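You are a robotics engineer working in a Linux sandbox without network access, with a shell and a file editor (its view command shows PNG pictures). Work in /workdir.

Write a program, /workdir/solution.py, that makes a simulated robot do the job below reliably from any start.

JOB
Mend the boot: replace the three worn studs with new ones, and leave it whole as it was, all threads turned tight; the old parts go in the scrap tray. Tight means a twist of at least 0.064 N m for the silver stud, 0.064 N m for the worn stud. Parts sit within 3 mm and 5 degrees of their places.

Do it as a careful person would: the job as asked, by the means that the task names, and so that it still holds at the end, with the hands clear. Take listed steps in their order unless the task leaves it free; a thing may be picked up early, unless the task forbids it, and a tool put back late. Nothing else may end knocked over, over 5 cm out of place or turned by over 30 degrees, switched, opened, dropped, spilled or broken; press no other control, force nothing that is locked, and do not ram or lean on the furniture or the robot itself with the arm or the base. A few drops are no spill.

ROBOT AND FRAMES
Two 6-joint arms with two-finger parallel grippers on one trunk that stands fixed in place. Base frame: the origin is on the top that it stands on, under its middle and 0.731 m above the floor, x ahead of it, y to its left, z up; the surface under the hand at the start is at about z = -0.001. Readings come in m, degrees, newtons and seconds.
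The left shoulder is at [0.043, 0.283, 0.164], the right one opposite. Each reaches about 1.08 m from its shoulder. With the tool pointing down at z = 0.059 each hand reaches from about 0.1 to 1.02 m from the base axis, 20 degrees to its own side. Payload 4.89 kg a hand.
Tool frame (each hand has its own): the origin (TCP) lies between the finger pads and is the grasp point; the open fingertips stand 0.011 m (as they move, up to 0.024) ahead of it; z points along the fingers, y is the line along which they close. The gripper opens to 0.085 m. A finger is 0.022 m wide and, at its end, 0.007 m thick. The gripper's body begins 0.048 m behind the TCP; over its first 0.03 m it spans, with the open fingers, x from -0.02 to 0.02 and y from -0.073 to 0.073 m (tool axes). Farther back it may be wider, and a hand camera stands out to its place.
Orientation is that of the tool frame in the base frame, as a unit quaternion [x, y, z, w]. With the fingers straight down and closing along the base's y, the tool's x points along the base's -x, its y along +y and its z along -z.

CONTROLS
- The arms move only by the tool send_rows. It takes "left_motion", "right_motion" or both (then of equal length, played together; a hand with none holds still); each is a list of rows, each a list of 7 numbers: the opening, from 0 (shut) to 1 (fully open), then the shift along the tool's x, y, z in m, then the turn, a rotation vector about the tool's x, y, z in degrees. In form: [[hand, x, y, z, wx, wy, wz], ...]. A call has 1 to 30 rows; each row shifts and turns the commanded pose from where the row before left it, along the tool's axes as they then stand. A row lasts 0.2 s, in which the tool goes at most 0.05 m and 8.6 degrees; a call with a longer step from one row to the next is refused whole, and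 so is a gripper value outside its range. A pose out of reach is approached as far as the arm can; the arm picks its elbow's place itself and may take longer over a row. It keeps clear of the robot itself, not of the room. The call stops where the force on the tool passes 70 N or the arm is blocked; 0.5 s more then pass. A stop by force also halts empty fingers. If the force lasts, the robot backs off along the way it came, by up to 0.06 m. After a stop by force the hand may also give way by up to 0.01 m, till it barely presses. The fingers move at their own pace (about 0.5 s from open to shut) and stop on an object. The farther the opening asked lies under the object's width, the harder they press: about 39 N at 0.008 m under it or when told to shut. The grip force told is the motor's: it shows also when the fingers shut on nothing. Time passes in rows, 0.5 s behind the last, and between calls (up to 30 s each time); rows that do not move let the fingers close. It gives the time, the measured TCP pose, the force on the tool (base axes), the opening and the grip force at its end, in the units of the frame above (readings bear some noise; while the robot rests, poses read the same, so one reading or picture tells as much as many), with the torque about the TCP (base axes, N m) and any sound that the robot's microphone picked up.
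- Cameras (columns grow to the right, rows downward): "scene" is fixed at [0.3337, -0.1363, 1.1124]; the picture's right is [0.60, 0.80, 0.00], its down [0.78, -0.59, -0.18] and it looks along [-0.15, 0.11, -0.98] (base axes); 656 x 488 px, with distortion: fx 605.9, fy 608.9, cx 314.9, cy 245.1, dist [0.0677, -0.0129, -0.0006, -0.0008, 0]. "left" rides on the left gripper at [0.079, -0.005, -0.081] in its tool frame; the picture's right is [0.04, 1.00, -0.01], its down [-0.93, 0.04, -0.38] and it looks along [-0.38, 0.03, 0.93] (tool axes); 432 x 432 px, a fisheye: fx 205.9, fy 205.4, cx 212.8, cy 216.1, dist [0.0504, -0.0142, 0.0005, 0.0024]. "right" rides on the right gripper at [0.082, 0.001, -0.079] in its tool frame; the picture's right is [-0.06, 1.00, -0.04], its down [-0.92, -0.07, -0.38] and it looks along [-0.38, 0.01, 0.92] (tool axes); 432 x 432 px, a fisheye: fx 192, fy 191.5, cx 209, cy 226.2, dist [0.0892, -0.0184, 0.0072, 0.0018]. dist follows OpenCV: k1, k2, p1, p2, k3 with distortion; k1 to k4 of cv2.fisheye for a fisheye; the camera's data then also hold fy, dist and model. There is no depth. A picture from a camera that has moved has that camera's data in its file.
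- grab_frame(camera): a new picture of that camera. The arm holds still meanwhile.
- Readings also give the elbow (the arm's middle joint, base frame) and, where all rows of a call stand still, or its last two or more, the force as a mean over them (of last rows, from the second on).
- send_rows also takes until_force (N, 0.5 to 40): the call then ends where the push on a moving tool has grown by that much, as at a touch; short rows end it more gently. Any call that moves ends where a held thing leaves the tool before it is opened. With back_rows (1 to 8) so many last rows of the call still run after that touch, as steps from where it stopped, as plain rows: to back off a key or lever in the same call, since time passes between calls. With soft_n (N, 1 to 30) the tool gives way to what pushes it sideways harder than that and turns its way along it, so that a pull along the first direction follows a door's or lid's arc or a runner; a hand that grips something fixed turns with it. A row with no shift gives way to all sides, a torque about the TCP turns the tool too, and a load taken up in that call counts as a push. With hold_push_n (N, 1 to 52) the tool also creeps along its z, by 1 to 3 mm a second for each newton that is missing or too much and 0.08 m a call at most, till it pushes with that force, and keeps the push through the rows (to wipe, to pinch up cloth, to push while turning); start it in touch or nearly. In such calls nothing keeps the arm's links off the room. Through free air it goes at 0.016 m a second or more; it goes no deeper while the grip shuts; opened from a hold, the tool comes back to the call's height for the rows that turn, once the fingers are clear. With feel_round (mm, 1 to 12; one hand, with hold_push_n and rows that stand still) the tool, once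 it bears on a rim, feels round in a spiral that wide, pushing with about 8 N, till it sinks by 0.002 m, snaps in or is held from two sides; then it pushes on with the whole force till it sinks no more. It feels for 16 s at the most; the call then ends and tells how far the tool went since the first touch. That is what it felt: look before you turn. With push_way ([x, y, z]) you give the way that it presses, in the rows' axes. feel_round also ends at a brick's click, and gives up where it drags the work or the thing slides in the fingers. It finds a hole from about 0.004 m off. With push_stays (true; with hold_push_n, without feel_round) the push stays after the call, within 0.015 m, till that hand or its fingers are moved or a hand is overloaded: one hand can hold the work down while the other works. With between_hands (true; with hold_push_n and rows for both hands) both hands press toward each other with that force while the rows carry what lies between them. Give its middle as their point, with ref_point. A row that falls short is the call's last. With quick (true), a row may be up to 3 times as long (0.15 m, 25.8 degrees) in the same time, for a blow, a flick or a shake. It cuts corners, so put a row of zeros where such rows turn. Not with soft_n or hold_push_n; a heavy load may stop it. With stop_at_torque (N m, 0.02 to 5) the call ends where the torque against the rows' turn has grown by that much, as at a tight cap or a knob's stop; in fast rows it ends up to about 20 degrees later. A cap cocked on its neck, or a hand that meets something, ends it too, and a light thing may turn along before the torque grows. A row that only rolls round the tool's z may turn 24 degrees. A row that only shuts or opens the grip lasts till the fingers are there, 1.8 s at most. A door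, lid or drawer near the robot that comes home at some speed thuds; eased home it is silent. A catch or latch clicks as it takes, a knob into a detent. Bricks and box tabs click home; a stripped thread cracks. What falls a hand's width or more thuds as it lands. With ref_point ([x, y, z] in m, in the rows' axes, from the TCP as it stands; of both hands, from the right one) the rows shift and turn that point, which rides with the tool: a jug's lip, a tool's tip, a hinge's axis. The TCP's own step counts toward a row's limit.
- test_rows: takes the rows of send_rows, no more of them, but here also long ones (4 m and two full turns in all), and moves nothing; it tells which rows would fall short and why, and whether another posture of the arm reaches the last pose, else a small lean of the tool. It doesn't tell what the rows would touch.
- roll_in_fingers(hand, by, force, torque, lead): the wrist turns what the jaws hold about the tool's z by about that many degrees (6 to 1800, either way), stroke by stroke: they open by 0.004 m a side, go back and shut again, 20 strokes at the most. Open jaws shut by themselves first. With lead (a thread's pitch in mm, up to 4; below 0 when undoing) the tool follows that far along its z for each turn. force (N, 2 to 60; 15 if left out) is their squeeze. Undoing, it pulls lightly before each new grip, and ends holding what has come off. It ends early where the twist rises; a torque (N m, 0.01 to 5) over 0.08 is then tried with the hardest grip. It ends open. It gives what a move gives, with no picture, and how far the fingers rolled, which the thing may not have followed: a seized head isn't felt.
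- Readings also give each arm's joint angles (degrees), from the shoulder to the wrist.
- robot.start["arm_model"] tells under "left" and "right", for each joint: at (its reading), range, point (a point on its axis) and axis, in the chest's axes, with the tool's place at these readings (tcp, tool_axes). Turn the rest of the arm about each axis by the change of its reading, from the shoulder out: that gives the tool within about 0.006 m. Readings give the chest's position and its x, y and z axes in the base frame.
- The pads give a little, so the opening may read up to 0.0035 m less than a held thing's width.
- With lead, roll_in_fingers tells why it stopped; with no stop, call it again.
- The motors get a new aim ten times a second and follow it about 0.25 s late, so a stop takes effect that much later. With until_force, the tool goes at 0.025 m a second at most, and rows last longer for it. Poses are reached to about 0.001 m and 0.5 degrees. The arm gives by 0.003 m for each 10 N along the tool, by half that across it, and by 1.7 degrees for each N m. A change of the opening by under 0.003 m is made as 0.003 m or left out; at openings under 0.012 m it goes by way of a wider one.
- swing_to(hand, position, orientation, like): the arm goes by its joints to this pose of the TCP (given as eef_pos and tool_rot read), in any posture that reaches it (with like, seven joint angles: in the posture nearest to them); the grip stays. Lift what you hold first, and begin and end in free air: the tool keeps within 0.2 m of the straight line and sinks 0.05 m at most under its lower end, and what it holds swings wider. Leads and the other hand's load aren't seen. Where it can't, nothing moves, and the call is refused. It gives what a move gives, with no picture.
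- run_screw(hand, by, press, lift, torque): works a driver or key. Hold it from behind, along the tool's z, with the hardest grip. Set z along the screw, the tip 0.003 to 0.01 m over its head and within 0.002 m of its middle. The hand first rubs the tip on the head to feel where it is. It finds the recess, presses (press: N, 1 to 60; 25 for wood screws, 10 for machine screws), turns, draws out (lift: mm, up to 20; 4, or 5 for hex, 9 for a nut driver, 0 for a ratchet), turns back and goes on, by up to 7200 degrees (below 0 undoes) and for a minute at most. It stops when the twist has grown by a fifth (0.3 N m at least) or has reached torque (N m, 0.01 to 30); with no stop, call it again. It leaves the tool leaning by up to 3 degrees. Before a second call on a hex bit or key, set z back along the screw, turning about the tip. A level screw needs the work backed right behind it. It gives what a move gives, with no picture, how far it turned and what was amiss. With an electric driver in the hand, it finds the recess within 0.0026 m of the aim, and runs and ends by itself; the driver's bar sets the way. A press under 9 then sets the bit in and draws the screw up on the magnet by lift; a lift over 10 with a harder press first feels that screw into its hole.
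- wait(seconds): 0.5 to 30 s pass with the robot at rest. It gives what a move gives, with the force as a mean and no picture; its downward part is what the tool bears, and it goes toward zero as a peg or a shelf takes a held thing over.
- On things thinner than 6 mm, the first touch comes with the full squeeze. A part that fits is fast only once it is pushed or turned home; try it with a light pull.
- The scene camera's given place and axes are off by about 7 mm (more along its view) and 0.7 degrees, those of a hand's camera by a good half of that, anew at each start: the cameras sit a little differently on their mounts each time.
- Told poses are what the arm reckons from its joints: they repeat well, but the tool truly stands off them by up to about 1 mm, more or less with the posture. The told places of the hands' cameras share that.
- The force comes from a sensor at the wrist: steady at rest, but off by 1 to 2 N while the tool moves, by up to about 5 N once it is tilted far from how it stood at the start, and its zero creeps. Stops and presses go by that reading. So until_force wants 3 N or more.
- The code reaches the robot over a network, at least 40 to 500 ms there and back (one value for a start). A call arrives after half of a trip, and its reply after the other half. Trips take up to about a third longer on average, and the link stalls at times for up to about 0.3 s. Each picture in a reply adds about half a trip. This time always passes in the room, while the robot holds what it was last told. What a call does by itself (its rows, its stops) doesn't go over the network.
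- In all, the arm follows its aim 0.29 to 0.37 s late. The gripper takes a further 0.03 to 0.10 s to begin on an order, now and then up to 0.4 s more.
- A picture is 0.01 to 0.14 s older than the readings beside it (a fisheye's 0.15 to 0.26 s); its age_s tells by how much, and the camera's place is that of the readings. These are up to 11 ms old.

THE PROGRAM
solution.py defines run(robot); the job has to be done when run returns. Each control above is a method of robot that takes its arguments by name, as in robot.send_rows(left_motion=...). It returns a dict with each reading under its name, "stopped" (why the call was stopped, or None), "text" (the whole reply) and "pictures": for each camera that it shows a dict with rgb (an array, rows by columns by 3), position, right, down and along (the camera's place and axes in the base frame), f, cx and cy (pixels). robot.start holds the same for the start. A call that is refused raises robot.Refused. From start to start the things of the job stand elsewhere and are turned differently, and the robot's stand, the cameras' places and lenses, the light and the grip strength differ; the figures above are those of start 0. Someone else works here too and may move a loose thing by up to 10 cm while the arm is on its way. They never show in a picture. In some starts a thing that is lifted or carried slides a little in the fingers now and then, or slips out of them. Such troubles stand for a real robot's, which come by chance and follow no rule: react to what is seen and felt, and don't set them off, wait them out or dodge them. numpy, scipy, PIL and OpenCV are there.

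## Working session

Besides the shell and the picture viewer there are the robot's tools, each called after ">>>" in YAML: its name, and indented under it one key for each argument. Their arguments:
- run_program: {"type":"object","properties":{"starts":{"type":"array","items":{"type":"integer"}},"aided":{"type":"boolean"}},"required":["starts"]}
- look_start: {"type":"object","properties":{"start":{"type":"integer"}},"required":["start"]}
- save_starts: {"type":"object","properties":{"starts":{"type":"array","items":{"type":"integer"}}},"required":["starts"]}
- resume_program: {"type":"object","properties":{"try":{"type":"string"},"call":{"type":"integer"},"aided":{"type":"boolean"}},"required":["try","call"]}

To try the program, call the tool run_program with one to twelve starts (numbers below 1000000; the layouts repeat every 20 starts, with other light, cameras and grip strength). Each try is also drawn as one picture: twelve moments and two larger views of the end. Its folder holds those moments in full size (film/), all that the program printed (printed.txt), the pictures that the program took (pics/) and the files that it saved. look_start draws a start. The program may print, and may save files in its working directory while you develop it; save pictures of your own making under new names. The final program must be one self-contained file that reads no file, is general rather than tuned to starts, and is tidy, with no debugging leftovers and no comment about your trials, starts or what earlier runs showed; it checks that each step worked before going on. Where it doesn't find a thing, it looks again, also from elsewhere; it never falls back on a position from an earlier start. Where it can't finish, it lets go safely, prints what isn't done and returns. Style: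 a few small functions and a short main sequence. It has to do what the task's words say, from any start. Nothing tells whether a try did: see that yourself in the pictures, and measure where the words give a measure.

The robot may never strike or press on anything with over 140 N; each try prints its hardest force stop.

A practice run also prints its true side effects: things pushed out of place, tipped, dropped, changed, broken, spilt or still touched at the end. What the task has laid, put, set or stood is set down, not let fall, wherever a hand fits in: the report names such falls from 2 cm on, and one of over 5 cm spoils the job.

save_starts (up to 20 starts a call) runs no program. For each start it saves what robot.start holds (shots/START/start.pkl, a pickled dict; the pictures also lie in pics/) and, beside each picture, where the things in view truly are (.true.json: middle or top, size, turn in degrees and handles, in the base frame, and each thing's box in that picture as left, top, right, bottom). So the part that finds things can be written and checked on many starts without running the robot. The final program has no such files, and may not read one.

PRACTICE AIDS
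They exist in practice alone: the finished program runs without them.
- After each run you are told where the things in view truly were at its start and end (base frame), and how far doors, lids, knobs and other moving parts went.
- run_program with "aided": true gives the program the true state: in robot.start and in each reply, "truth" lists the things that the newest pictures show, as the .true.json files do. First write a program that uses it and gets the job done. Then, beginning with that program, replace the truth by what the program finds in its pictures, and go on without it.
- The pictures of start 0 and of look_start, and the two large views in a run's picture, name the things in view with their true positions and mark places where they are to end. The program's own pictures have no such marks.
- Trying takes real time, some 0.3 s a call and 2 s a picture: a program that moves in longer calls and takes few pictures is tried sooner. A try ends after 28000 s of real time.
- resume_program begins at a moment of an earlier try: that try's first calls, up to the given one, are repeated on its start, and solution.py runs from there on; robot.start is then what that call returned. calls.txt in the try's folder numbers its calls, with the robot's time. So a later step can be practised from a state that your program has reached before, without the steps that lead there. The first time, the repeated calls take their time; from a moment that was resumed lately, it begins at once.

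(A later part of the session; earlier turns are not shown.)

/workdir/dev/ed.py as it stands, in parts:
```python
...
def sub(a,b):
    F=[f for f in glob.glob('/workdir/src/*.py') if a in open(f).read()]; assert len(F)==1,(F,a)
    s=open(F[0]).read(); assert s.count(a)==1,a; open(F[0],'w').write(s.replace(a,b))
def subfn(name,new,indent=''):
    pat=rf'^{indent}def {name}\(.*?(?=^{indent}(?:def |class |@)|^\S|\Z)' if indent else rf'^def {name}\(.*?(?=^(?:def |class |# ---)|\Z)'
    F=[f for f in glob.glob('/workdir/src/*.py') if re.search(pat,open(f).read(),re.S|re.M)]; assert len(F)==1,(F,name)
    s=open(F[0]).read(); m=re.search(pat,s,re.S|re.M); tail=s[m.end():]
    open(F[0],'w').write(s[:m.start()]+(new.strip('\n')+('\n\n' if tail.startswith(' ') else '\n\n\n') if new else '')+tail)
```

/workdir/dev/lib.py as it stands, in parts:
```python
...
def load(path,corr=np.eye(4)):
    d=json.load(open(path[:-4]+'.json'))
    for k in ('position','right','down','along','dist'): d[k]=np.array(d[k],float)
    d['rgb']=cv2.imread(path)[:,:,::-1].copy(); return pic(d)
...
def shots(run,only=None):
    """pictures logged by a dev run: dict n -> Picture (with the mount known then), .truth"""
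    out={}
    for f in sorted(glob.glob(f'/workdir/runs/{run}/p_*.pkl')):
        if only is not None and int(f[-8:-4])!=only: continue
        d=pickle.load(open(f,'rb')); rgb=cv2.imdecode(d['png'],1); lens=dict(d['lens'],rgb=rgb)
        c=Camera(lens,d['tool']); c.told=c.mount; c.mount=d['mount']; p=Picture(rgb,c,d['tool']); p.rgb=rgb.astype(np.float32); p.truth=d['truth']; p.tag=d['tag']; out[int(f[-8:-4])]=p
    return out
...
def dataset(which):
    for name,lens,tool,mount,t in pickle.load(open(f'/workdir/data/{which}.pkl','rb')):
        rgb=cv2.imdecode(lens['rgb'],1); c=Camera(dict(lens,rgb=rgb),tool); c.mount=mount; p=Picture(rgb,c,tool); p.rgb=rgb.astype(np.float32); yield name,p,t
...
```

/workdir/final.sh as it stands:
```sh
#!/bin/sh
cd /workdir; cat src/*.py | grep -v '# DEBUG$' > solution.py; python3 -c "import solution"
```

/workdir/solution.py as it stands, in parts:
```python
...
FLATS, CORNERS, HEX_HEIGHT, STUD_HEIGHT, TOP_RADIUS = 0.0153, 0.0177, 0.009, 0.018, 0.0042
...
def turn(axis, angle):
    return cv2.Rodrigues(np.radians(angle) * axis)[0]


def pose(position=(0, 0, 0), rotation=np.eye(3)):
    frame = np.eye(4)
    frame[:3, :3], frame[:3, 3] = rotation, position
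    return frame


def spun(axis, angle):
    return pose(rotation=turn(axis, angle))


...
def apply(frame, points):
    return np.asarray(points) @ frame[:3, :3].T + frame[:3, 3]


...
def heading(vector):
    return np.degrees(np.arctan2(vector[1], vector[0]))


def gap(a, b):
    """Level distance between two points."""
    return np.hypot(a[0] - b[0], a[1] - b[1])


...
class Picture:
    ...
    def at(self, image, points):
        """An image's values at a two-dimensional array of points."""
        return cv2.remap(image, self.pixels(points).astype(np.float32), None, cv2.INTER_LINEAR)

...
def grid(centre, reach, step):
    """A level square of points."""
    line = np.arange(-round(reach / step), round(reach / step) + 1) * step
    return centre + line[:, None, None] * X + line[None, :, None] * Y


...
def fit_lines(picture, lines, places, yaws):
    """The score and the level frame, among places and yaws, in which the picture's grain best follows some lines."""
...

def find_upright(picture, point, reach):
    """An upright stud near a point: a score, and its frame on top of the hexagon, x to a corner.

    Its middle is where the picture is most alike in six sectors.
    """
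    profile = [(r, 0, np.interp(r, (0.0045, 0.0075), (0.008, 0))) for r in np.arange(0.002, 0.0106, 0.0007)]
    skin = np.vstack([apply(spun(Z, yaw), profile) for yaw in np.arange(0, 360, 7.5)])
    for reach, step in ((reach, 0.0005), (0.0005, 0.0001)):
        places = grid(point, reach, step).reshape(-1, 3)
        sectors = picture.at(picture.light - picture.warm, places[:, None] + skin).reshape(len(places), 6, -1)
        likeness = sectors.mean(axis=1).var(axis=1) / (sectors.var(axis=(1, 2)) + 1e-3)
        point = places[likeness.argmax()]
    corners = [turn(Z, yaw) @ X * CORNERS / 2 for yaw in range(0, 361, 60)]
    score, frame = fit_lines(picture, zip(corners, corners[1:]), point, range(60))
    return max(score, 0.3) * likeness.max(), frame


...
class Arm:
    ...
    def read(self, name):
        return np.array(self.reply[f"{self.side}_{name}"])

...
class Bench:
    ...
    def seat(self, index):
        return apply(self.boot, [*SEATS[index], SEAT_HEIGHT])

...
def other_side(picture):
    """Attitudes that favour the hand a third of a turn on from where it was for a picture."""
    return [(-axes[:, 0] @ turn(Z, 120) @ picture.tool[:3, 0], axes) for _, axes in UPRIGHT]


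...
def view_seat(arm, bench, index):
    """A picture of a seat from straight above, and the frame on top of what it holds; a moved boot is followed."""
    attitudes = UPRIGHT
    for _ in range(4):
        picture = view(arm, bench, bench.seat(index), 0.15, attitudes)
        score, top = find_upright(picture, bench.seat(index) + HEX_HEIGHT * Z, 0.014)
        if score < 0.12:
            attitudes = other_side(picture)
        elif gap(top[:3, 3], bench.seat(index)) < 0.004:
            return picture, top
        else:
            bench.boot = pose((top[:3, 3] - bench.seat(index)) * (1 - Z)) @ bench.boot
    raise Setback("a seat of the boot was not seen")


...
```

```bash
cd /workdir && cat src/70_handle.py src/80_screw.py src/90_main.py
```

```text
# ---------------------------------------------------------------- handling loose studs

def side_grip(stud, tilt, ahead):
    """The tool across a lying stud, leaning towards the frame's x, with the pads' lowest corner
    on the ground and that far ahead of the frame's origin."""
    axes = turn(Y, tilt) @ turn(Z, 180) @ DOWN
    corner = axes @ [np.copysign(PAD_WIDTH / 2, tilt), 0, FINGERTIP]
    return stud @ pose([ahead, 0, -FLATS / 2] - corner, axes)


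def carrying_grips(stud):
    """(cost, pose, opening) of grips by which a loose stud can be carried, best by its sides."""
    grips = []
    for yaw, tilt in itertools.product(range(0, 360, 15), (-65, -55, -45, -30, -15, 0, 15, 30, 45, 55, 65)):
        across = STUD_OUTLINE @ turn(Z, yaw)[:2, 1]
        frame = stud.frame @ spun(Z, yaw) @ pose((across.max() + across.min()) / 2 * Y)
        lean = abs(tilt - (stud.pitch == TIPPED) * 15 * np.cos(np.radians(yaw)))
        for aside in (0,) if tilt else (0, -0.006, 0.006, -0.009, 0.009):
            cost = lean / 40 + 1.5 * bool(yaw % 180) + 1e4 * aside ** 2
            ahead = np.copysign(PAD_WIDTH / 2, tilt) * max(1 - abs(tilt) / 45, -0.2) + aside
            grips.append((1 + cost, side_grip(frame, tilt, ahead), LOOSE if np.ptp(across) < 0.02 else WIDE))
    return grips


def top_grips(foot, step=60):
    """Tool poses on an upright stud, a step apart; the first takes it by two flats."""
    return [foot @ pose(GRIP_HEIGHT * Z, turn(Z, yaw) @ DOWN) for yaw in range(0, 360, step)]


def usable_holes(arm, bench):
    """The free holes of the block from which a stud can be taken again, however it is turned."""
    def can_take(foot):
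        return any(planner.can_land(tool, 0.004) for tool in top_grips(foot))

    planner = Planner(arm, bench, LOOSE)
    return [i for i in bench.free_holes() if all(can_take(pose(bench.hole(i), turn(Z, yaw))) for yaw in (0, 20, 40))]


def at_hole(bench, index, hold):
    """Tool poses that have a held stud upright, with half of its thread in a hole of the block."""
    middle = bench.hole(index) + (HEX_HEIGHT + THREAD_LENGTH) / 2 * Z
    return [pose(middle, turn(Z, yaw) @ turn(Y, -90)) @ hold for yaw in range(0, 360, 10)]


def standing_holds(arm, bench):
    """(cost, the tool in the stud's frame) of the grips that can stand a lying stud in a free hole.

    They take the hexagon at a slant and leave half of the thread free.
    """
    holds, planner, holes = [], Planner(arm, bench, LOOSE), usable_holes(arm, bench)
    for cost, tilt in ((0, 20), (0.1, 25), (0.2, 30), (0.8, 60)):
        ahead = PAD_WIDTH * np.cos(np.radians(tilt)) - (HEX_HEIGHT + THREAD_LENGTH) / 2
        hold = side_grip(pose(), tilt, ahead) @ spun(Z, 180 * (tilt > 45))
        if any(planner.can_land(tool, 0.009) and planner.exits(lifted(tool, HOVER))
               for i in holes for tool in at_hole(bench, i, hold)):
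            holds.append((cost, hold))
    return [(cost, hold) for cost, hold in holds if all(row_count(hold, bad) > 0.3 for bad in bench.awkward)] or holds


def open_spots(bench, near):
    """Points of the table with nothing close by and where no grip has been tried, the nearest to a point first."""
    spots = grid(np.array([0.37, -0.06, bench.height]), 0.27, 0.03).reshape(-1, 3)
    spots = [spot for spot in spots[bench.obstacles().distance(spots + 0.05 * Z) > 0.049]
             if gap(spot, bench.spare.linkage.base) > 0.23
             and all(gap(spot, grip[:3, 3]) > 0.04 for grip in bench.tried)]
    return sorted(spots, key=lambda spot: gap(spot, near))


def touch_table(arm, bench, near, tilt):
    """Bring the hand, leaning by that much, down on an open part of the table; returns the height of the touch."""
    tools = [(gap(spot, near) * 5, side_grip(pose(spot + FLATS / 2 * Z, turn(Z, yaw)), -tilt, 0))
             for spot in open_spots(bench, near)[:40:4] for yaw in range(0, 360, 45)]
    tool = Planner(arm, bench, WIDE).hover(tools, 0.006)
    need(tool is not None, "there is no free place on the table")
    height = arm.lower(tool, 0.008)
    need(height is not None, "the table was not felt")
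    return height


def withdraw(arm):
    """Let go and lift the hand clear."""
    arm.send(arm.jaws(LOOSE if arm.width < 0.02 else WIDE))
    arm.send(arm.rest(1))
    arm.rise()


def pick_loose(arm, bench, stud, grips):
    """Pick up a loose stud by the best of some grips; returns that grip's cost and the tool in the stud's frame."""
    def rank(cost, tool, opening):
        cramped = not planners[opening].can_land(tool, 0.004)
        return cost + 0.9 * cramped + sum(0.9 for other in bench.tried if row_count(tool, other) < 0.7)

    planners = {opening: Planner(arm, bench, opening, stud.frame[:3, 3]) for opening in (LOOSE, WIDE)}
    grips = [(cost, tool, opening) for cost, tool, opening in grips if planners[opening].can_land(tool)]
    for cost, grip, opening in sorted(grips, key=lambda option: rank(*option)):
        arm.jaws(opening)
        if planners[opening].hover([(0, grip)]) is not None:
            break
    else:
        bench.loose.reverse()  # so that another stud is tried next
        raise Setback("a stud lies where the fingers do not fit")
    bench.tried.append(grip)
    height = arm.lower(grip, 0.007)
    print('  pick', np.degrees(np.arccos(-grip[2, 2])).round(), 'yaw', round(heading(stud.frame[:3, :3].T @ grip[:3, 1]) - 90), 'cost', round(cost, 2), 'touch', height and round(height, 4))  # DEBUG
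    need(height is not None and height < 0.004, "the fingers did not come down beside the stud")
    arm.send([row for step in np.arange(HOLD, opening - 0.003, 0.004)[::-1] for row in arm.jaws(step)] + arm.rest())
    print('  width', arm.width)  # DEBUG
    need(arm.holding, "the stud was missed")
    rise = (CORNERS - FLATS) / 2 * (arm.width < 0.0165 or stud.pitch > 0)  # it may roll on to a corner in the grip
    bench.forget(stud.frame[:3, 3])
    arm.rise()
    need(arm.holding, "the stud slipped away")
    return cost, np.linalg.inv(lifted(stud.frame, rise) @ spun(Y, stud.pitch)) @ grip


def lay_out(arm, bench, hold):
    """Lay the held stud flat on the open table, so that it can be taken at a slant."""
    planner, holds, places = Planner(arm, bench, WIDE), standing_holds(arm, bench), []
    corners = apply(hold, grid(FINGERTIP * Z, PAD_WIDTH / 2, PAD_WIDTH / 2))
    hold = lifted(hold, max(0, -FLATS / 2 - corners[..., 2].min()))
    for spot in open_spots(bench, arm.tool[:3, 3]):
        for stud in (pose(spot + FLATS / 2 * Z, turn(Z, yaw)) for yaw in range(0, 360, 30)):
            costs = [cost for cost, next_hold in holds
                     if all(planner.can_land(stud @ spun(Z, slack) @ next_hold, 0.012) for slack in (-12, 12))]
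            if costs and planner.can_land(stud @ hold, 0.012):
                places.append((min(costs), stud @ hold))
        if len(places) > 12:
            break
    place = planner.hover(places)
    need(place is not None, "there is no free place on the table")
    need(arm.lower(place, 0.007) is not None, "the table was not felt")
    bench.loose.append((place @ np.linalg.inv(hold))[:3, 3])
    withdraw(arm)


def aim_at_hole(arm, tool, hold):
    """The hole below the hovering hand, and the pose near a planned one that has the held stud's thread in it."""
    thread = apply(tool @ np.linalg.inv(hold), -(HEX_HEIGHT + THREAD_LENGTH) / 2 * X)
    arm.follow([pose(0.005 * (tool[:3, 2] * (1 - Z) + Z)) @ arm.aim])  # so that the stud does not hide the hole
    picture = arm.look()
    hole, depth = find_spot(picture, picture.light, thread, 0.0028, 0.006)
    print('  hole', (hole - thread) @ turn(Z, heading(tool[:3, 2])), round(depth, 2), 'tilt', np.degrees(np.arccos(-tool[2, 2])).round(), arm.width)  # DEBUG
    need(depth > 0.2, "the hole in the block was not seen")
    slide = find_slide(picture, apply(picture.tool @ np.linalg.inv(hold), (STUD_HEIGHT - HEX_HEIGHT / 2) * X))
    return hole, pose(hole - thread - slide) @ tool


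def stand_in_block(arm, bench, hold):
    """Stand the held stud in a free hole of the block, feeling for the hole by light touches."""
    tools = [(0, tool) for i in usable_holes(arm, bench) for tool in at_hole(bench, i, hold)]
    tool = Planner(arm, bench, LOOSE).hover(tools, 0.004)
    if tool is None:
        bench.awkward.append(hold)
        raise Setback("no hole of the block can be reached")
    hole, tool = aim_at_hole(arm, tool, hold)
    for k in range(20):
        height = arm.lower(pose(0.0007 * k ** 0.5 * turn(Z, 137.5 * k) @ X) @ tool, 0.005)
        print('  hop', k, ((arm.tool - tool)[:3, 3] @ turn(Z, heading(tool[:3, 2])) * 1000).round(1))  # DEBUG
        need(height is not None, "the block was not felt")
        if height < 0.0015:
            bench.filled.add(min(bench.free_holes(), key=lambda i: gap(bench.hole(i), hole)))
            return withdraw(arm)
        arm.follow([lifted(arm.aim, 0.0045)])
    raise Setback("the stud did not find the hole in the block")


def discard(arm, bench):
    """Set the held stud down on a free part of the scrap tray's floor."""
    inspect_tray(arm, bench)
    spots = [apply(bench.tray, [x, y, TRAY_FLOOR]) for x in np.linspace(-0.04, 0.04, 5) for y in (-0.018, 0, 0.018)]
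    rooms = [min([0.03] + [gap(spot, stud) for stud in bench.scrapped + bench.loose]) for spot in spots]
    places = [(-40 * room, pose(spot + FINGERTIP * Z, axes))
              for spot, room in zip(spots, rooms) if room > CORNERS for _, axes in UPRIGHT]
    place = Planner(arm, bench, WIDE).hover(places)
    need(place is not None, "the tray cannot be reached")
    height = arm.lower(lifted(place, 0.009), 0.014)
    print('  set down', height)  # DEBUG
    need(height is not None and height < 0.009, "the tray's floor was not felt")
    bench.scrapped.append(apply(place, (FINGERTIP - HEX_HEIGHT) * Z))
    withdraw(arm)


def clear_away(arm, bench):
    """Take a loose stud: a worn one to the tray, a new one to the block or to where it can be stood up from."""
    stud = examine(arm, bench, bench.loose[-1])
    need(stud, "a stud is no longer where it lay")
    grips = carrying_grips(stud)
    if not stud.worn and not stud.pitch:
        grips += [(cost, stud.frame @ hold, LOOSE) for cost, hold in standing_holds(arm, bench)]
    cost, hold = pick_loose(arm, bench, stud, grips)
    if stud.worn:
        discard(arm, bench)
    elif cost < 1:
        stand_in_block(arm, bench, hold)
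    else:
        need(stud.pitch < 90, "a stud stood on end")
        lay_out(arm, bench, hold)


# ---------------------------------------------------------------- screwing

def over_upright(arm, bench, foot, roll, step):
    """Hover over a frame, turned by a multiple of a step so that the wrist is near an angle; returns the grip there."""
    options = [(abs(arm.linkage.roll(tool) - roll) / 30, tool) for tool in top_grips(foot, step)]
    grip = Planner(arm, bench, LOOSE, foot[:3, 3]).hover(options, 0.001)
    need(grip is not None, "a stud's place cannot be reached")
    return grip


def take_upright(arm, bench, foot, roll):
    """Grip an upright stud by two flats, with the wrist as near to an angle as its hexagon allows."""
    arm.jaws(LOOSE)
    need(arm.lower(over_upright(arm, bench, foot, roll, 60)) is None, "the fingers did not come down beside the stud")
    arm.send(arm.jaws(FIRM) + arm.rest())
    need(arm.holding, "the stud was missed")


def screw(arm, angle, pace=23.5, **options):
    """Turn the held stud along its thread; returns why that was stopped, or None."""
    return arm.send(arm.twist(angle, angle / 360 * PITCH, pace), **options)


def regrip(arm, roll, height):
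    """Let go of a mounted stud and take it again at a height, with the wrist near an angle."""
    arm.send(arm.jaws(LOOSE))
    back = arm.twist(60 * int((roll - arm.roll) / 60), np.clip(arm.aim[2, 3] - height, -0.002, 0.002))
    stop = arm.send(back + arm.rest() + arm.jaws(FIRM) + arm.rest())
    need(not stop and arm.holding, "the stud was lost between two strokes")


def threaded(arm):
    """Whether the held stud resists a light pull."""
    slack = lifted(arm.aim, arm.tool[2, 3] - arm.aim[2, 3])
    arm.send(arm.rows_through([lifted(slack, 6 * GIVE)]) + arm.rest())
    fast = arm.tool[2, 3] - slack[2, 3] < 2 * GIVE
    print('  pull', round(arm.force[2] - arm.unloaded, 1), round(arm.tool[2, 3] - slack[2, 3], 4))  # DEBUG
    if fast:
        arm.follow([slack])
    return fast


def turn_out(arm):
    """Unscrew the held stud and lift it off."""
    height = arm.aim[2, 3]
    for _ in range(12):
        height += (ROLL_LIMIT + arm.roll) / 360 * PITCH
        need(not screw(arm, -ROLL_LIMIT - arm.roll), "a stud would not turn")
        if not threaded(arm):
            arm.rise()
            return need(arm.holding, "the stud slipped away")
        regrip(arm, ROLL_LIMIT, height)
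    raise Setback("a stud would not come out")


def remove_worn(arm, bench, index):
    """Take a worn stud out of the boot and put it in the scrap tray."""
    seat = inspect_seat(arm, bench, index)
    need(bench.seats[index] == "worn", "the worn stud was not seen on its seat")
    take_upright(arm, bench, seat, ROLL_LIMIT)
    turn_out(arm)
    bench.seats[index] = "empty"
    discard(arm, bench)


def start_thread(arm):
    """Press the held stud lightly into the mouth of its hole and turn it until the thread has taken."""
    z = arm.tool[2, 3]  # DEBUG
    for _ in range(2):
        arm.send(arm.rest(5) + arm.twist(-ROLL_LIMIT - arm.roll), hold_push_n=4)
        print('  pushed', round(arm.tool[2, 3] - z, 4))  # DEBUG
        arm.send(arm.twist(ROLL_LIMIT - arm.roll), hold_push_n=4)
        print('  turned', round(arm.tool[2, 3] - z, 4))  # DEBUG
        need(arm.holding, "the stud slipped away")
        if threaded(arm):
            return
    raise Setback("the thread did not take")


def nip_up(arm):
    """Turn a stud that has begun to bind by small steps; returns whether it came tight."""
    for _ in range(min(16, int((ROLL_LIMIT - arm.roll) / 2.5))):
        screw(arm, 2.5)
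        print('  twist', arm.twisting, arm.roll, arm.width)  # DEBUG
        if arm.twisting > (0.1 if arm.width > FLATS + 0.0003 else 0.17):  # a tight hexagon prises the jaws apart
            return True
    return False


def turn_home(arm, seat, turns):
    """Screw the held stud in until it is tight; returns how many of the expected turns were left over."""
    for _ in range(14):
        if arm.roll > ROLL_LIMIT - 60:
            regrip(arm, -ROLL_LIMIT, seat[2, 3] + GRIP_HEIGHT + max(turns, 0.5) * PITCH)
        start = arm.roll
        tight = screw(arm, ROLL_LIMIT - start, 23.5 if turns > 1.2 else 11, stop_at_torque=0.06) and nip_up(arm)
        turns -= (arm.roll - start) / 360
        if tight:
            print('  tight', round(turns, 2))  # DEBUG
            return turns
    raise Setback("a stud would not come tight")


def take_new(arm, bench):
    """Lift a new stud out of the block."""
    index = min(bench.filled)
    foot = inspect_hole(arm, bench, index)
    need(foot is not None, "the new stud was not seen in the block")
    take_upright(arm, bench, foot, -ROLL_LIMIT)
    arm.rise()
    bench.filled.remove(index)


def fit_new(arm, bench, index):
    """Screw a new stud into an empty seat."""
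    seat = inspect_seat(arm, bench, index)
    need(bench.seats[index] == "empty", "the seat is not empty")
    take_new(arm, bench)
    height = arm.lower(over_upright(arm, bench, lifted(seat, THREAD_LENGTH), -ROLL_LIMIT, 10), 0.007)
    print('  mouth', height)  # DEBUG
    need(height is not None, "the seat was not felt")
    start_thread(arm)
    if turn_home(arm, seat, TURNS - 1) > 1:
        turn_out(arm)
        raise Setback("the thread bound before the stud was home")
    withdraw(arm)
    bench.seats[index] = "tight"


def tighten(arm, bench, index):
    """Make sure that a stud which is already in the boot is tight."""
    seat = inspect_seat(arm, bench, index)
    need(bench.seats[index] == "fitted", "the stud was not seen on its seat")
    take_upright(arm, bench, seat, -ROLL_LIMIT)
    if not threaded(arm):
        start_thread(arm)
    if not nip_up(arm):
        turn_home(arm, seat, 0)
    withdraw(arm)
    bench.seats[index] = "tight"


# ---------------------------------------------------------------- the job

def next_step(arm, bench):
    """Do the next thing that is left to do; returns whether there was any."""
    print('STATE', bench.seats, bench.filled, len(bench.loose))  # DEBUG
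    if bench.loose and not bench.filled:
        clear_away(arm, bench)
        return True
    for state, action in (("empty", fit_new), ("worn", remove_worn), ("fitted", tighten)):
        if state in bench.seats:
            need(bench.filled or state == "fitted", "no new stud is at hand")
            action(arm, bench, bench.seats.index(state))
            return True
    return False


def mend(arm, bench):
    """Look everything over and do what is left to do; returns whether the look found the job done."""
    stow(arm, bench.spare)
    take_stock(arm, bench)
    for steps in range(20):
        if not next_step(arm, bench):
            return steps == 0
    raise Setback("the work does not get on")


def free_hand(arm, bench):
    """Let go of a stud that is fast, lay down one that is not, and take the hand out into the open."""
    if arm.holding and not threaded(arm):
        arm.rise()
        touch_table(arm, bench, arm.tool[:3, 3], 30)
    withdraw(arm)
    Planner(arm, bench, WIDE).retreat()


def attempt(task, arm, bench):
    """The result of a task, or None after a setback."""
    try:
        return task(arm, bench)
    except (Setback, arm.robot.Refused) as setback:
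        print("Setback:", setback)
        bench.trouble = arm.tool[:3, 3]
        return None


def run(robot):
    arm, bench = Arm(robot, "left"), Bench(Arm(robot, "right"))
    arm.jaws(LOOSE)
    for _ in range(ATTEMPTS):
        done = attempt(mend, arm, bench)
        attempt(free_hand, arm, bench)
        if done:
            print("The boot is mended: all six studs are tight and the worn ones are in the tray.")
            return
    print(f"Not done. The seats are: {', '.join(bench.seats)}. Worn studs in the tray: {len(bench.scrapped)}.")
```

```bash
cd /workdir && ls -lt tmp/*.py | head -8 && cat $(ls -t tmp/t*.py | head -1) && cat dev/lib.py dev/ed.py dev/endm.py dev/sum.sh
```

```text
-rw-r--r-- 1 agent agent  1069 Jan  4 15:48 tmp/t11.py
-rw-r--r-- 1 agent agent   668 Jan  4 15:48 tmp/t10.py
-rw-r--r-- 1 agent agent  1250 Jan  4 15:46 tmp/t9.py
-rw-r--r-- 1 agent agent   983 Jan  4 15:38 tmp/t8.py
-rw-r--r-- 1 agent agent   945 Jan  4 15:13 tmp/e.py
-rw-r--r-- 1 agent agent  1917 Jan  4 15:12 tmp/t7.py
-rw-r--r-- 1 agent agent  2264 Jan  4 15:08 tmp/t6.py
-rw-r--r-- 1 agent agent   834 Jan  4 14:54 tmp/t5.py
exec(open('dev/lib.py').read())
import time, multiprocessing as mp
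def job(s):
    out=[]
    for k in range(2):
        a,b,studs=fake(s); b.filled=set(); F=studs[k]; st=Stud(F,0,False)
        P={o:Planner(a,b,o,F[:3,3]) for o in (LOOSE,WIDE)}
        G=carrying_grips(st)+[(c,F@h,LOOSE) for c,h in standing_holds(a,b)]
        G=sorted([(c+0.9*(not P[o].can_land(t,0.004)),c,t,o) for c,t,o in G if P[o].can_land(t) and (s!=3 or not 2<c<2.8)],key=first)
        _,c,t,o=next(g for g in G if P[g[3]].exits(lifted(g[2],HOVER)))
        if c<1: continue
        a.robot.put('left',lifted(t,HOVER)); a.reply=a.robot.rep; a.aim=a.tool; b.forget(F[:3,3]); hold=np.linalg.inv(F)@t
        paths=[]; fo=a.follow; a.follow=lambda p,speed=1:(paths.append(p),fo(p,speed)); a.lower=lambda *x:0.0
        t0=time.time(); lay_out(a,b,hold)
        out.append(f'{s}.{k} c={c:.1f} peak={max(T[2,3] for T in paths[0]):.2f} n={len(paths)} d={gap(b.loose[-1],F[:3,3]):.2f} {time.time()-t0:.0f}s')
    return out
with mp.Pool(2) as P: R=sum(P.map(job,range(20)),[])
print(' | '.join(R))
import glob,json,pickle,sys,os
for _f in sorted(glob.glob('/workdir/src/*.py')): exec(compile(open(_f).read(),_f,'exec'))
np.set_printoptions(precision=4,suppress=True,linewidth=200)
def load(path,corr=np.eye(4)):
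    d=json.load(open(path[:-4]+'.json'))
    for k in ('position','right','down','along','dist'): d[k]=np.array(d[k],float)
    d['rgb']=cv2.imread(path)[:,:,::-1].copy(); return pic(d)
def bgr(im,s=1,g=1.0): 
    im=(255*(np.clip(im,0,255)/255.)**g).astype(np.uint8)
    if im.ndim==2: im=np.dstack([im]*3)
    return cv2.resize(im[:,:,::-1].copy(),None,fx=s,fy=s,interpolation=cv2.INTER_CUBIC)
def line(im,pic,P,s=1,col=(0,255,0),off=(0,0)):
    P=np.array(P,float); Q=np.vstack([np.linspace(a,b,8) for a,b in zip(P,P[1:])])
    cv2.polylines(im,[np.round(((pic.pixels(Q)-off+0.5)*s-0.5)*16).astype(np.int32)],False,col,1,cv2.LINE_AA,4)
def drawbox(im,pic,b,s=1,col=(0,255,0)):
    F=np.linalg.inv(b[0]); h=b[1]
    for ax in range(3):
        for u in (-1,1):
            for v in (-1,1):
                a=np.roll([-1,u,v],ax)*h; c=np.roll([1,u,v],ax)*h
                line(im,pic,apply(F,[a,c]),s,col)
def sheet(ims,cols,out='tmp/a.png'):
    h=max(i.shape[0] for i in ims); w=max(i.shape[1] for i in ims); rows=(len(ims)+cols-1)//cols
    M=np.zeros((rows*h,cols*w,3),np.uint8)
    for k,i in enumerate(ims): M[k//cols*h:k//cols*h+i.shape[0],k%cols*w:k%cols*w+i.shape[1]]=i
    cv2.imwrite(out,M)
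exec(open('/workdir/dev/log.py').read())
def ray(p,uv):
    r=optimize.least_squares(lambda a:p.pixels(p.place[:3,3]+p.place[:3,:3]@Rotation.from_rotvec([*a,0]).apply(Z))-uv,[0.01,0.01])
    return p.place[:3,:3]@Rotation.from_rotvec([*r.x,0]).apply(Z)
def hit(p,uv,n,d):
    r=ray(p,np.array(uv,float)); o=p.place[:3,3]; return o+r*(d-n@o)/(n@r)
def tri(obs):
    A=np.zeros((3,3));b=np.zeros(3)
    for p,uv in obs:
        r=ray(p,np.array(uv,float)); M=np.eye(3)-np.outer(r,r); A+=M; b+=M@p.place[:3,3]
    return np.linalg.solve(A,b)
def data(s): return pickle.load(open(f'/workdir/data/{s}.pkl','rb'))
def crop(p,P,h,s,g=1.0,norm=False):
    c=np.round(p.pixels(np.array(P))).astype(int); im=np.pad(p.rgb,((200,200),(200,200),(0,0)))[c[1]+200-h:c[1]+200+h,c[0]+200-h:c[0]+200+h]
    if norm: im=im*130/np.median(im)
    return bgr(im,s,g),c-h
def label(im,t): cv2.putText(im,str(t),(3,12),0,0.4,(0,255,255)); return im

def pic(d,tool=None):
    told=pose(d['position'],np.column_stack([d['right'],d['down'],d['along']]))
    if tool is None:
        tool=told@np.linalg.inv(pose([0.08,0,-0.08],np.array([[0,1,0],[-.9063,0,-.4226],[-.4226,0,.9063]]).T))
    p=Picture(d['rgb'],Camera(d,tool),tool); p.rgb=np.asarray(d['rgb'],np.float32); return p
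Picture.place=property(lambda s:s.tool@s.camera.mount)
def true_block(D,z0):
    bl=[t for x in D['pics'] for t in x[3] if t['name']=='stud block'][0]; return pose([*bl['centre'][:2],z0],turn(Z,bl['yaw']))
def shots(run,only=None):
    """pictures logged by a dev run: dict n -> Picture (with the mount known then), .truth"""
    out={}
    for f in sorted(glob.glob(f'/workdir/runs/{run}/p_*.pkl')):
        if only is not None and int(f[-8:-4])!=only: continue
        d=pickle.load(open(f,'rb')); rgb=cv2.imdecode(d['png'],1); lens=dict(d['lens'],rgb=rgb)
        c=Camera(lens,d['tool']); c.told=c.mount; c.mount=d['mount']; p=Picture(rgb,c,d['tool']); p.rgb=rgb.astype(np.float32); p.truth=d['truth']; p.tag=d['tag']; out[int(f[-8:-4])]=p
    return out
class Fake:
    """kinematic stand-in"""
    def __init__(s,start):
        s.start=start; s.rep=dict(start); s.L={k:Linkage(start,k) for k in ('left','right')}; s.rows=0
    def put(s,k,T):
        q=s.L[k].joints(T); assert q is not None
        s.rep=dict(s.rep,**{k+'_eef_pos':T[:3,3],k+'_tool_rot':Rotation.from_matrix(T[:3,:3]).as_quat(),k+'_joint angles':np.insert(q,2,0),'stopped':None})
    def send_rows(s,**kw):
        k='left' if 'left_motion' in kw else 'right'; T=pose(s.rep[k+'_eef_pos'],Rotation.from_quat(s.rep[k+'_tool_rot']).as_matrix())
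        for r in kw[k+'_motion']: T=T@pose(r[1:4],Rotation.from_rotvec(r[4:],degrees=True).as_matrix()); s.rows+=1
        s.put(k,T); s.rep['text']=''; s.rep[k+'_gripper_width']=r[0]*0.085; return s.rep
def fake(s):
    D=data(s); z0,boot,tray,st,ly=true_frames(D['start']['truth']); R=Fake(D['start']); r=Arm(R,'right'); a=Arm(R,'left')
    T=r.linkage.chain([90,0,18,18,90,90])[0]; r.reply=dict(r.reply,**{'right_eef_pos':T[:3,3],'right_tool_rot':Rotation.from_matrix(T[:3,:3]).as_quat(),'right_joint angles':[90,0,0,18,18,90,90]})
    a.jaws(WIDE); a.follow([pose([0.4,0.1,0.33],DOWN)])
    b=Bench(r); b.wall=pose((boot[0,3]+0.40)*X); b.height=z0; b.boot=boot; b.tray=tray; b.block=true_block(D,z0)
    studs=[pose([*t['centre'][:2],z0+FLATS/2],turn(Z,t['yaw']))@pose(-0.0015*X) for t in ly]; b.loose=[f[:3,3] for f in studs]
    return a,b,studs
def why(P,tool):
    a=P.arm; q=a.linkage.joints(tool)
    if q is None: return 'ik'
    if P.room(tool)==-1: return f'q4={q[3]:.0f},q5={q[4]:.0f}'
    links=a.linkage.spheres(q); S=np.vstack([np.c_[apply(tool,P.hand[:,:3]),P.hand[:,3]],links+[0,0,0,0.005]])
    O=P.obstacles; local=S[:,:3]@O.frames[:,:3,:3].transpose(0,2,1)+O.frames[:,None,:3,3]; out=np.abs(local)-O.halves[:,None]
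    d=np.linalg.norm(np.maximum(out,0),axis=2)+np.minimum(out.max(2),0)-O.roundings[:,None]-S[:,3]
    i,j=np.unravel_index(d.argmin(),d.shape); n=len(P.hand)
    return '%.0fmm %s vs %s'%(d.min()*1000,'hand'+str(P.hand[j,:3].round(2)) if j<n else f'link{j-n}',(O.halves[i]+O.roundings[i]).round(3))
def lyingset():
    for name,lens,tool,mount,t in pickle.load(open('/workdir/data/lying.pkl','rb')):
        rgb=cv2.imdecode(lens['rgb'],1); c=Camera(dict(lens,rgb=rgb),tool); c.mount=mount; p=Picture(rgb,c,tool); p.rgb=rgb.astype(np.float32); yield name,p,t
def rect(p,F,h=0.018,n=80,z=0):
    im=p.at(p.rgb,apply(F,grid(z*Z,h,h/n))); return bgr(im*120/np.median(im))
Fake.test_rows=lambda s,**kw:{'text':'every row is in reach'}
def tagged(runs,pred):
    for run in sorted(glob.glob('/workdir/runs/'+runs)):
        for f in sorted(glob.glob(run+'/p_*.pkl')):
            if pred(pickle.load(open(f,'rb'))['tag']):
                n=int(f[-8:-4]); r=os.path.basename(run); yield f'{r}:{n}',shots(r,n)[n]
def tboot(p):
    W=[t for t in p.truth if t['name'].endswith('stud') and t['centre'][2]>0.1 and t['tilt']<10]; B=[t for t in p.truth if t['name']=='rugby boot']
    if not B or len(W)<4: return None
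    z=min(t['foot_top_z'][0] for t in W)+0.006-SEAT_HEIGHT; C=np.array([t['centre'][:2] for t in W])
    f=lambda v:pose([v[0],v[1],z],turn(Z,v[2]))
    def r(v):
        S=apply(f(v),np.c_[SEATS,np.zeros(6)])[:,:2]; return np.concatenate([S[np.linalg.norm(S-c,axis=1).argmin()]-c for c in C])
    return f(optimize.least_squares(r,[*B[0]['centre'][:2],B[0]['yaw']]).x)
def dataset(which):
    for name,lens,tool,mount,t in pickle.load(open(f'/workdir/data/{which}.pkl','rb')):
        rgb=cv2.imdecode(lens['rgb'],1); c=Camera(dict(lens,rgb=rgb),tool); c.mount=mount; p=Picture(rgb,c,tool); p.rgb=rgb.astype(np.float32); yield name,p,t
def replay(run,upto):
    """fake arm and bench in the state known at a picture of a run"""
    s=int(run.split('start')[1]); a,b,_=fake(s%20); b.tray=b.block=None; b.loose=[]; b.filled=set(); got=False
    for n,p in shots(run).items():
        if n>upto: break
        t=tboot(p)
        if t is not None and not got: b.boot=t; b.height=t[2,3]; got=True
        a.look=lambda:p; look(a,b); last=p
        if p.tag.startswith('calibrate'):
            w=find_wall(p,b.height); b.wall=pose(0.6*X) if w is None else w
    a.camera=last.camera; a.robot.put('left',last.tool); a.reply=a.robot.rep; a.aim=last.tool
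    return a,b,last
import re,glob
def sub(a,b):
    F=[f for f in glob.glob('/workdir/src/*.py') if a in open(f).read()]; assert len(F)==1,(F,a)
    s=open(F[0]).read(); assert s.count(a)==1,a; open(F[0],'w').write(s.replace(a,b))
def subfn(name,new,indent=''):
    pat=rf'^{indent}def {name}\(.*?(?=^{indent}(?:def |class |@)|^\S|\Z)' if indent else rf'^def {name}\(.*?(?=^(?:def |class |# ---)|\Z)'
    F=[f for f in glob.glob('/workdir/src/*.py') if re.search(pat,open(f).read(),re.S|re.M)]; assert len(F)==1,(F,name)
    s=open(F[0]).read(); m=re.search(pat,s,re.S|re.M); tail=s[m.end():]
    open(F[0],'w').write(s[:m.start()]+(new.strip('\n')+('\n\n' if tail.startswith(' ') else '\n\n\n') if new else '')+tail)
import sys,glob,json,numpy as np
from PIL import Image,ImageDraw
run=sys.argv[1]
D=sorted(glob.glob(f'runs/{run}_start*'))
W=Image.new('RGB',(4*400,((len(D)+3)//4)*330))
for k,d in enumerate(D):
    J=sorted(glob.glob(d+'/pics/*_left.json'),key=lambda f:int(f.split('/')[-1].split('_')[0]))
    best=None
    for j in J[::-1]:
        c=json.load(open(j))
        if c['position'][2]>0.38: best=j;break
    im=Image.open(best[:-5]+'.png').convert('RGB').crop((96,100,336,298)).resize((400,330),Image.LANCZOS)
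    ImageDraw.Draw(im).text((4,4),d.split('start')[1]+' '+best.split('/')[-1]+' of '+J[-1].split('/')[-1],fill=(255,255,0))
    W.paste(im,(k%4*400,k//4*330))
W.save('tmp/endm.png')
#!/bin/sh
for d in runs/$1*; do echo "== ${d#runs/}: $(tail -1 $d/log.txt | cut -c1-60) | $(grep 'Setback' $d/log.txt | sed 's/Setback: //; s/stopped in row.*: //; s/; the commanded.*//' | cut -c1-50 | uniq -c | tr -s ' ' | tr '\n' ';') $(grep -c 'leant' $d/log.txt)"; done
```

```bash
cd /workdir && cat tmp/t9.py tmp/t10.py; ls data; nproc; ls runs | tail -3
```

```text
exec(open('dev/lib.py').read())
import multiprocessing as mp
cv2.setNumThreads(1)
R=pickle.load(open('tmp/seat.pkl','rb'))
profile = [(r, 0, np.interp(r, (0.0045, 0.0075), (0.008, 0))) for r in np.arange(0.002, 0.0106, 0.0007)]
skin = np.vstack([apply(spun(Z, yaw), profile) for yaw in np.arange(0, 360, 7.5)])
def like(s,e): 
    s=s.reshape(len(s),6,-1); return s.mean(axis=1).var(axis=1) / (s.var(axis=(1, 2)) + e)
def variants(p,s,reach):
    places=grid(s,reach,0.0005).reshape(-1,3); v=p.at(p.light-p.warm,places[:,None]+skin); L={'raw':like(v,1e-3)}
    d=np.diff(p.at(p.light,places[:,None]+skin).reshape(len(places),48,-1),axis=2)
    for k in (0.01,0.03):
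        L[f'd{k}']=like(np.tanh(d/k),0.02); L[f'raw+d{k}']=L['raw']+L[f'd{k}']; L[f'raw*d{k}']=L['raw']*L[f'd{k}']
    dist=np.linalg.norm(places-s,axis=1)
    return {k:(l[dist<0.003].max()/l[dist>0.004].max(),dist[l.argmax()],l[dist<0.003].max()) for k,l in L.items()}
def job(r):
    run,n=r[0].split(':'); return variants(shots(run,int(n))[int(n)],r[1],0.014)
with mp.Pool(2) as P: O=P.map(job,R)
for k in O[0]:
    A=np.array([o[k] for o in O]); print(k,np.percentile(A[:,0],[0,0.5,2,10,50]).round(2),np.percentile(A[:,1],[50,90,99,100]),np.percentile(A[:,2],[0,2,50]).round(2))
exec(open('dev/lib.py').read())
a,b,studs=fake(3); b.filled=set()
F=studs[0]; print(F[:3,3],heading(F[:3,0])); st=Stud(F,0,False)
P={o:Planner(a,b,o,F[:3,3]) for o in (LOOSE,WIDE)}
G=carrying_grips(st)
ok=[(c,t,o) for c,t,o in G if P[o].can_land(t)]
for c,t,o in sorted(ok,key=first)[:22]:
    ex=P[o].exits(lifted(t,HOVER))
    print(round(c,2),t[:3,2].round(2),'yaw',round(heading(F[:3, :3].T @ t[:3, 1]) - 90),o,a.linkage.joints(t).round(),len(ex),ex and ex[0][:3,3], why(P[o],lifted(t,0.012)))
print()
for c,t,o in G:
    if round(heading(F[:3, :3].T @ t[:3, 1]) - 90)%180==0 and c<2.5: print(round(c,2),t[:3,2].round(2),t[:3,0].round(1),why(P[o],lifted(t,0.01)))
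0.pkl
1.pkl
10.pkl
11.pkl
12.pkl
13.pkl
14.pkl
15.pkl
16.pkl
17.pkl
18.pkl
19.pkl
2.pkl
3.pkl
4.pkl
5.pkl
6.pkl
7.pkl
8.pkl
9.pkl
boots.pkl
lying.pkl
upright.pkl
2
052_start391
052_start429
052_start430
```

```bash
cd /workdir && cp solution.py tmp/final_v2.py && cat > tmp/e.py <<'EOF'
exec(open('dev/ed.py').read())
subfn('find_upright','''
def sixfold(values, noise):
    """For each of some sets of values round a circle, how alike their six sectors are."""
    sectors = values.reshape(len(values), 6, -1)
    return sectors.mean(axis=1).var(axis=1) / (sectors.var(axis=(1, 2)) + noise)


def find_upright(picture, point, reach):
    """An upright stud near a point: a score, and its frame on top of the hexagon, x to a corner."""
    profile = [(r, 0, np.interp(r, (0.0045, 0.0075), (0.008, 0))) for r in np.arange(0.002, 0.0106, 0.0007)]
    skin = np.vstack([apply(spun(Z, yaw), profile) for yaw in np.arange(0, 360, 7.5)])
    for reach, step, by_edges in ((reach, 0.0005, True), (0.0008, 0.0001, False)):
        places = grid(point, reach, step).reshape(-1, 3)
        light, warm = (picture.at(image, places[:, None] + skin) for image in (picture.light, picture.warm))
        edges = np.tanh(np.diff(light.reshape(len(places), -1, len(profile))) / 0.03)
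        likeness = sixfold(light - warm, 0.001) * (sixfold(edges, 0.02) if by_edges else 1)
        point = places[likeness.argmax()]
    corners = [turn(Z, yaw) @ X * CORNERS / 2 for yaw in range(0, 361, 60)]
    score, frame = fit_lines(picture, zip(corners, corners[1:]), point, range(60))
    return max(score, 0.3) * likeness.max(), frame
''')
sub('''        if score < 0.12:
            attitudes = other_side(picture)
        elif gap(top[:3, 3], bench.seat(index)) < 0.004:
            return picture, top
        else:
            bench.boot = pose((top[:3, 3] - bench.seat(index)) * (1 - Z)) @ bench.boot
''','''        if score > 0.12 and gap(top[:3, 3], bench.seat(index)) < 0.004:
            return picture, top
        if score > 0.12:
            bench.boot = pose((top[:3, 3] - bench.seat(index)) * (1 - Z)) @ bench.boot
        attitudes = other_side(picture)
''')
EOF
python3 tmp/e.py && cat > tmp/t12.py <<'EOF'
exec(open('dev/lib.py').read())
import multiprocessing as mp
cv2.setNumThreads(1)
sys.path.insert(0,'tmp'); import final_v2 as old
R=pickle.load(open('tmp/seat.pkl','rb'))
def job(r):
    run,n=r[0].split(':'); p=shots(run,int(n))[int(n)]
    s0,f0=old.find_upright(p,r[1],0.014); s1,f1=find_upright(p,r[1],0.014)
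    return s0,s1,gap(f0[:3,3],f1[:3,3]),(heading(f0[:3,0])-heading(f1[:3,0])+30)%60-30,gap(f0[:3,3],r[1]),gap(f1[:3,3],r[1])
with mp.Pool(2) as P: O=np.array(P.map(job,R))
print(np.percentile(np.abs(O),[0,1,50,90,99,100],axis=0))
for r,o in zip(R,O):
    if o[2]>0.0002: print(r[0],o)
U=list(dataset('upright')); print(len(U),U[0][2])
EOF
time python3 tmp/t12.py
```

```text
[[ 0.1134  0.1105  0.      0.      0.      0.    ]
 [ 0.1682  0.1704  0.      0.      0.0001  0.0001]
 [ 0.4473  0.4473  0.      0.      0.0005  0.0005]
 [ 0.9271  0.9271  0.      0.      0.0011  0.0011]
 [ 0.9505  0.9505  0.      0.      0.0021  0.0019]
 [ 0.9559  0.9559  0.0202 28.      0.02    0.0071]]
039_start34:62 [  0.1615   0.2796   0.0194 -14.       0.0192   0.0002]
039_start89:634 [ 0.2626  0.2704  0.0003 -5.      0.0006  0.0004]
040_start105:580 [ 0.2972  0.2433  0.0003 -6.      0.0006  0.0004]
040_start106:510 [  0.117    0.1105   0.0082 -13.       0.0082   0.0007]
052_start353:517 [0.1165 0.1226 0.0077 1.     0.0074 0.0006]
052_start353:522 [ 0.1437  0.1434  0.0075 16.      0.0068  0.0009]
052_start353:547 [  0.1861   0.2045   0.0202 -28.       0.02     0.0001]
052_start353:638 [ 0.1134  0.1576  0.0068 19.      0.0072  0.0005]
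694 {'name': 'worn stud', 'centre': [0.243, 0.102, 0.145], 'size': [0.015, 0.018, 0.024], 'yaw': -91.0, 'tilt': 0, 'foot_top_z': [0.133, 0.157]}
real	2m49.618s
user	4m29.578s
sys	0m50.793s
```

```bash
cd /workdir && ./final.sh && awk 'length>120' solution.py | wc -l && grep -n "DEBUG\|print(" solution.py; python3 -m pyflakes solution.py 2>&1 | head; cp solution.py tmp/final_v3.py; sed -i 's/crop((96,100,336,298)).resize((400,330)/crop((80,20,380,268)).resize((400,330)/' dev/endm.py; df -h /workdir | tail -1
```

```text
0
1403:        print("Setback:", setback)
1415:            print("The boot is mended: all six studs are tight and the worn ones are in the tray.")
1417:    print(f"Not done. The seats are: {', '.join(bench.seats)}. Worn studs in the tray: {len(bench.scrapped)}.")
python3.13: No module named pyflakes
/dev/vda        252G  7.7G   74G  10% /
```

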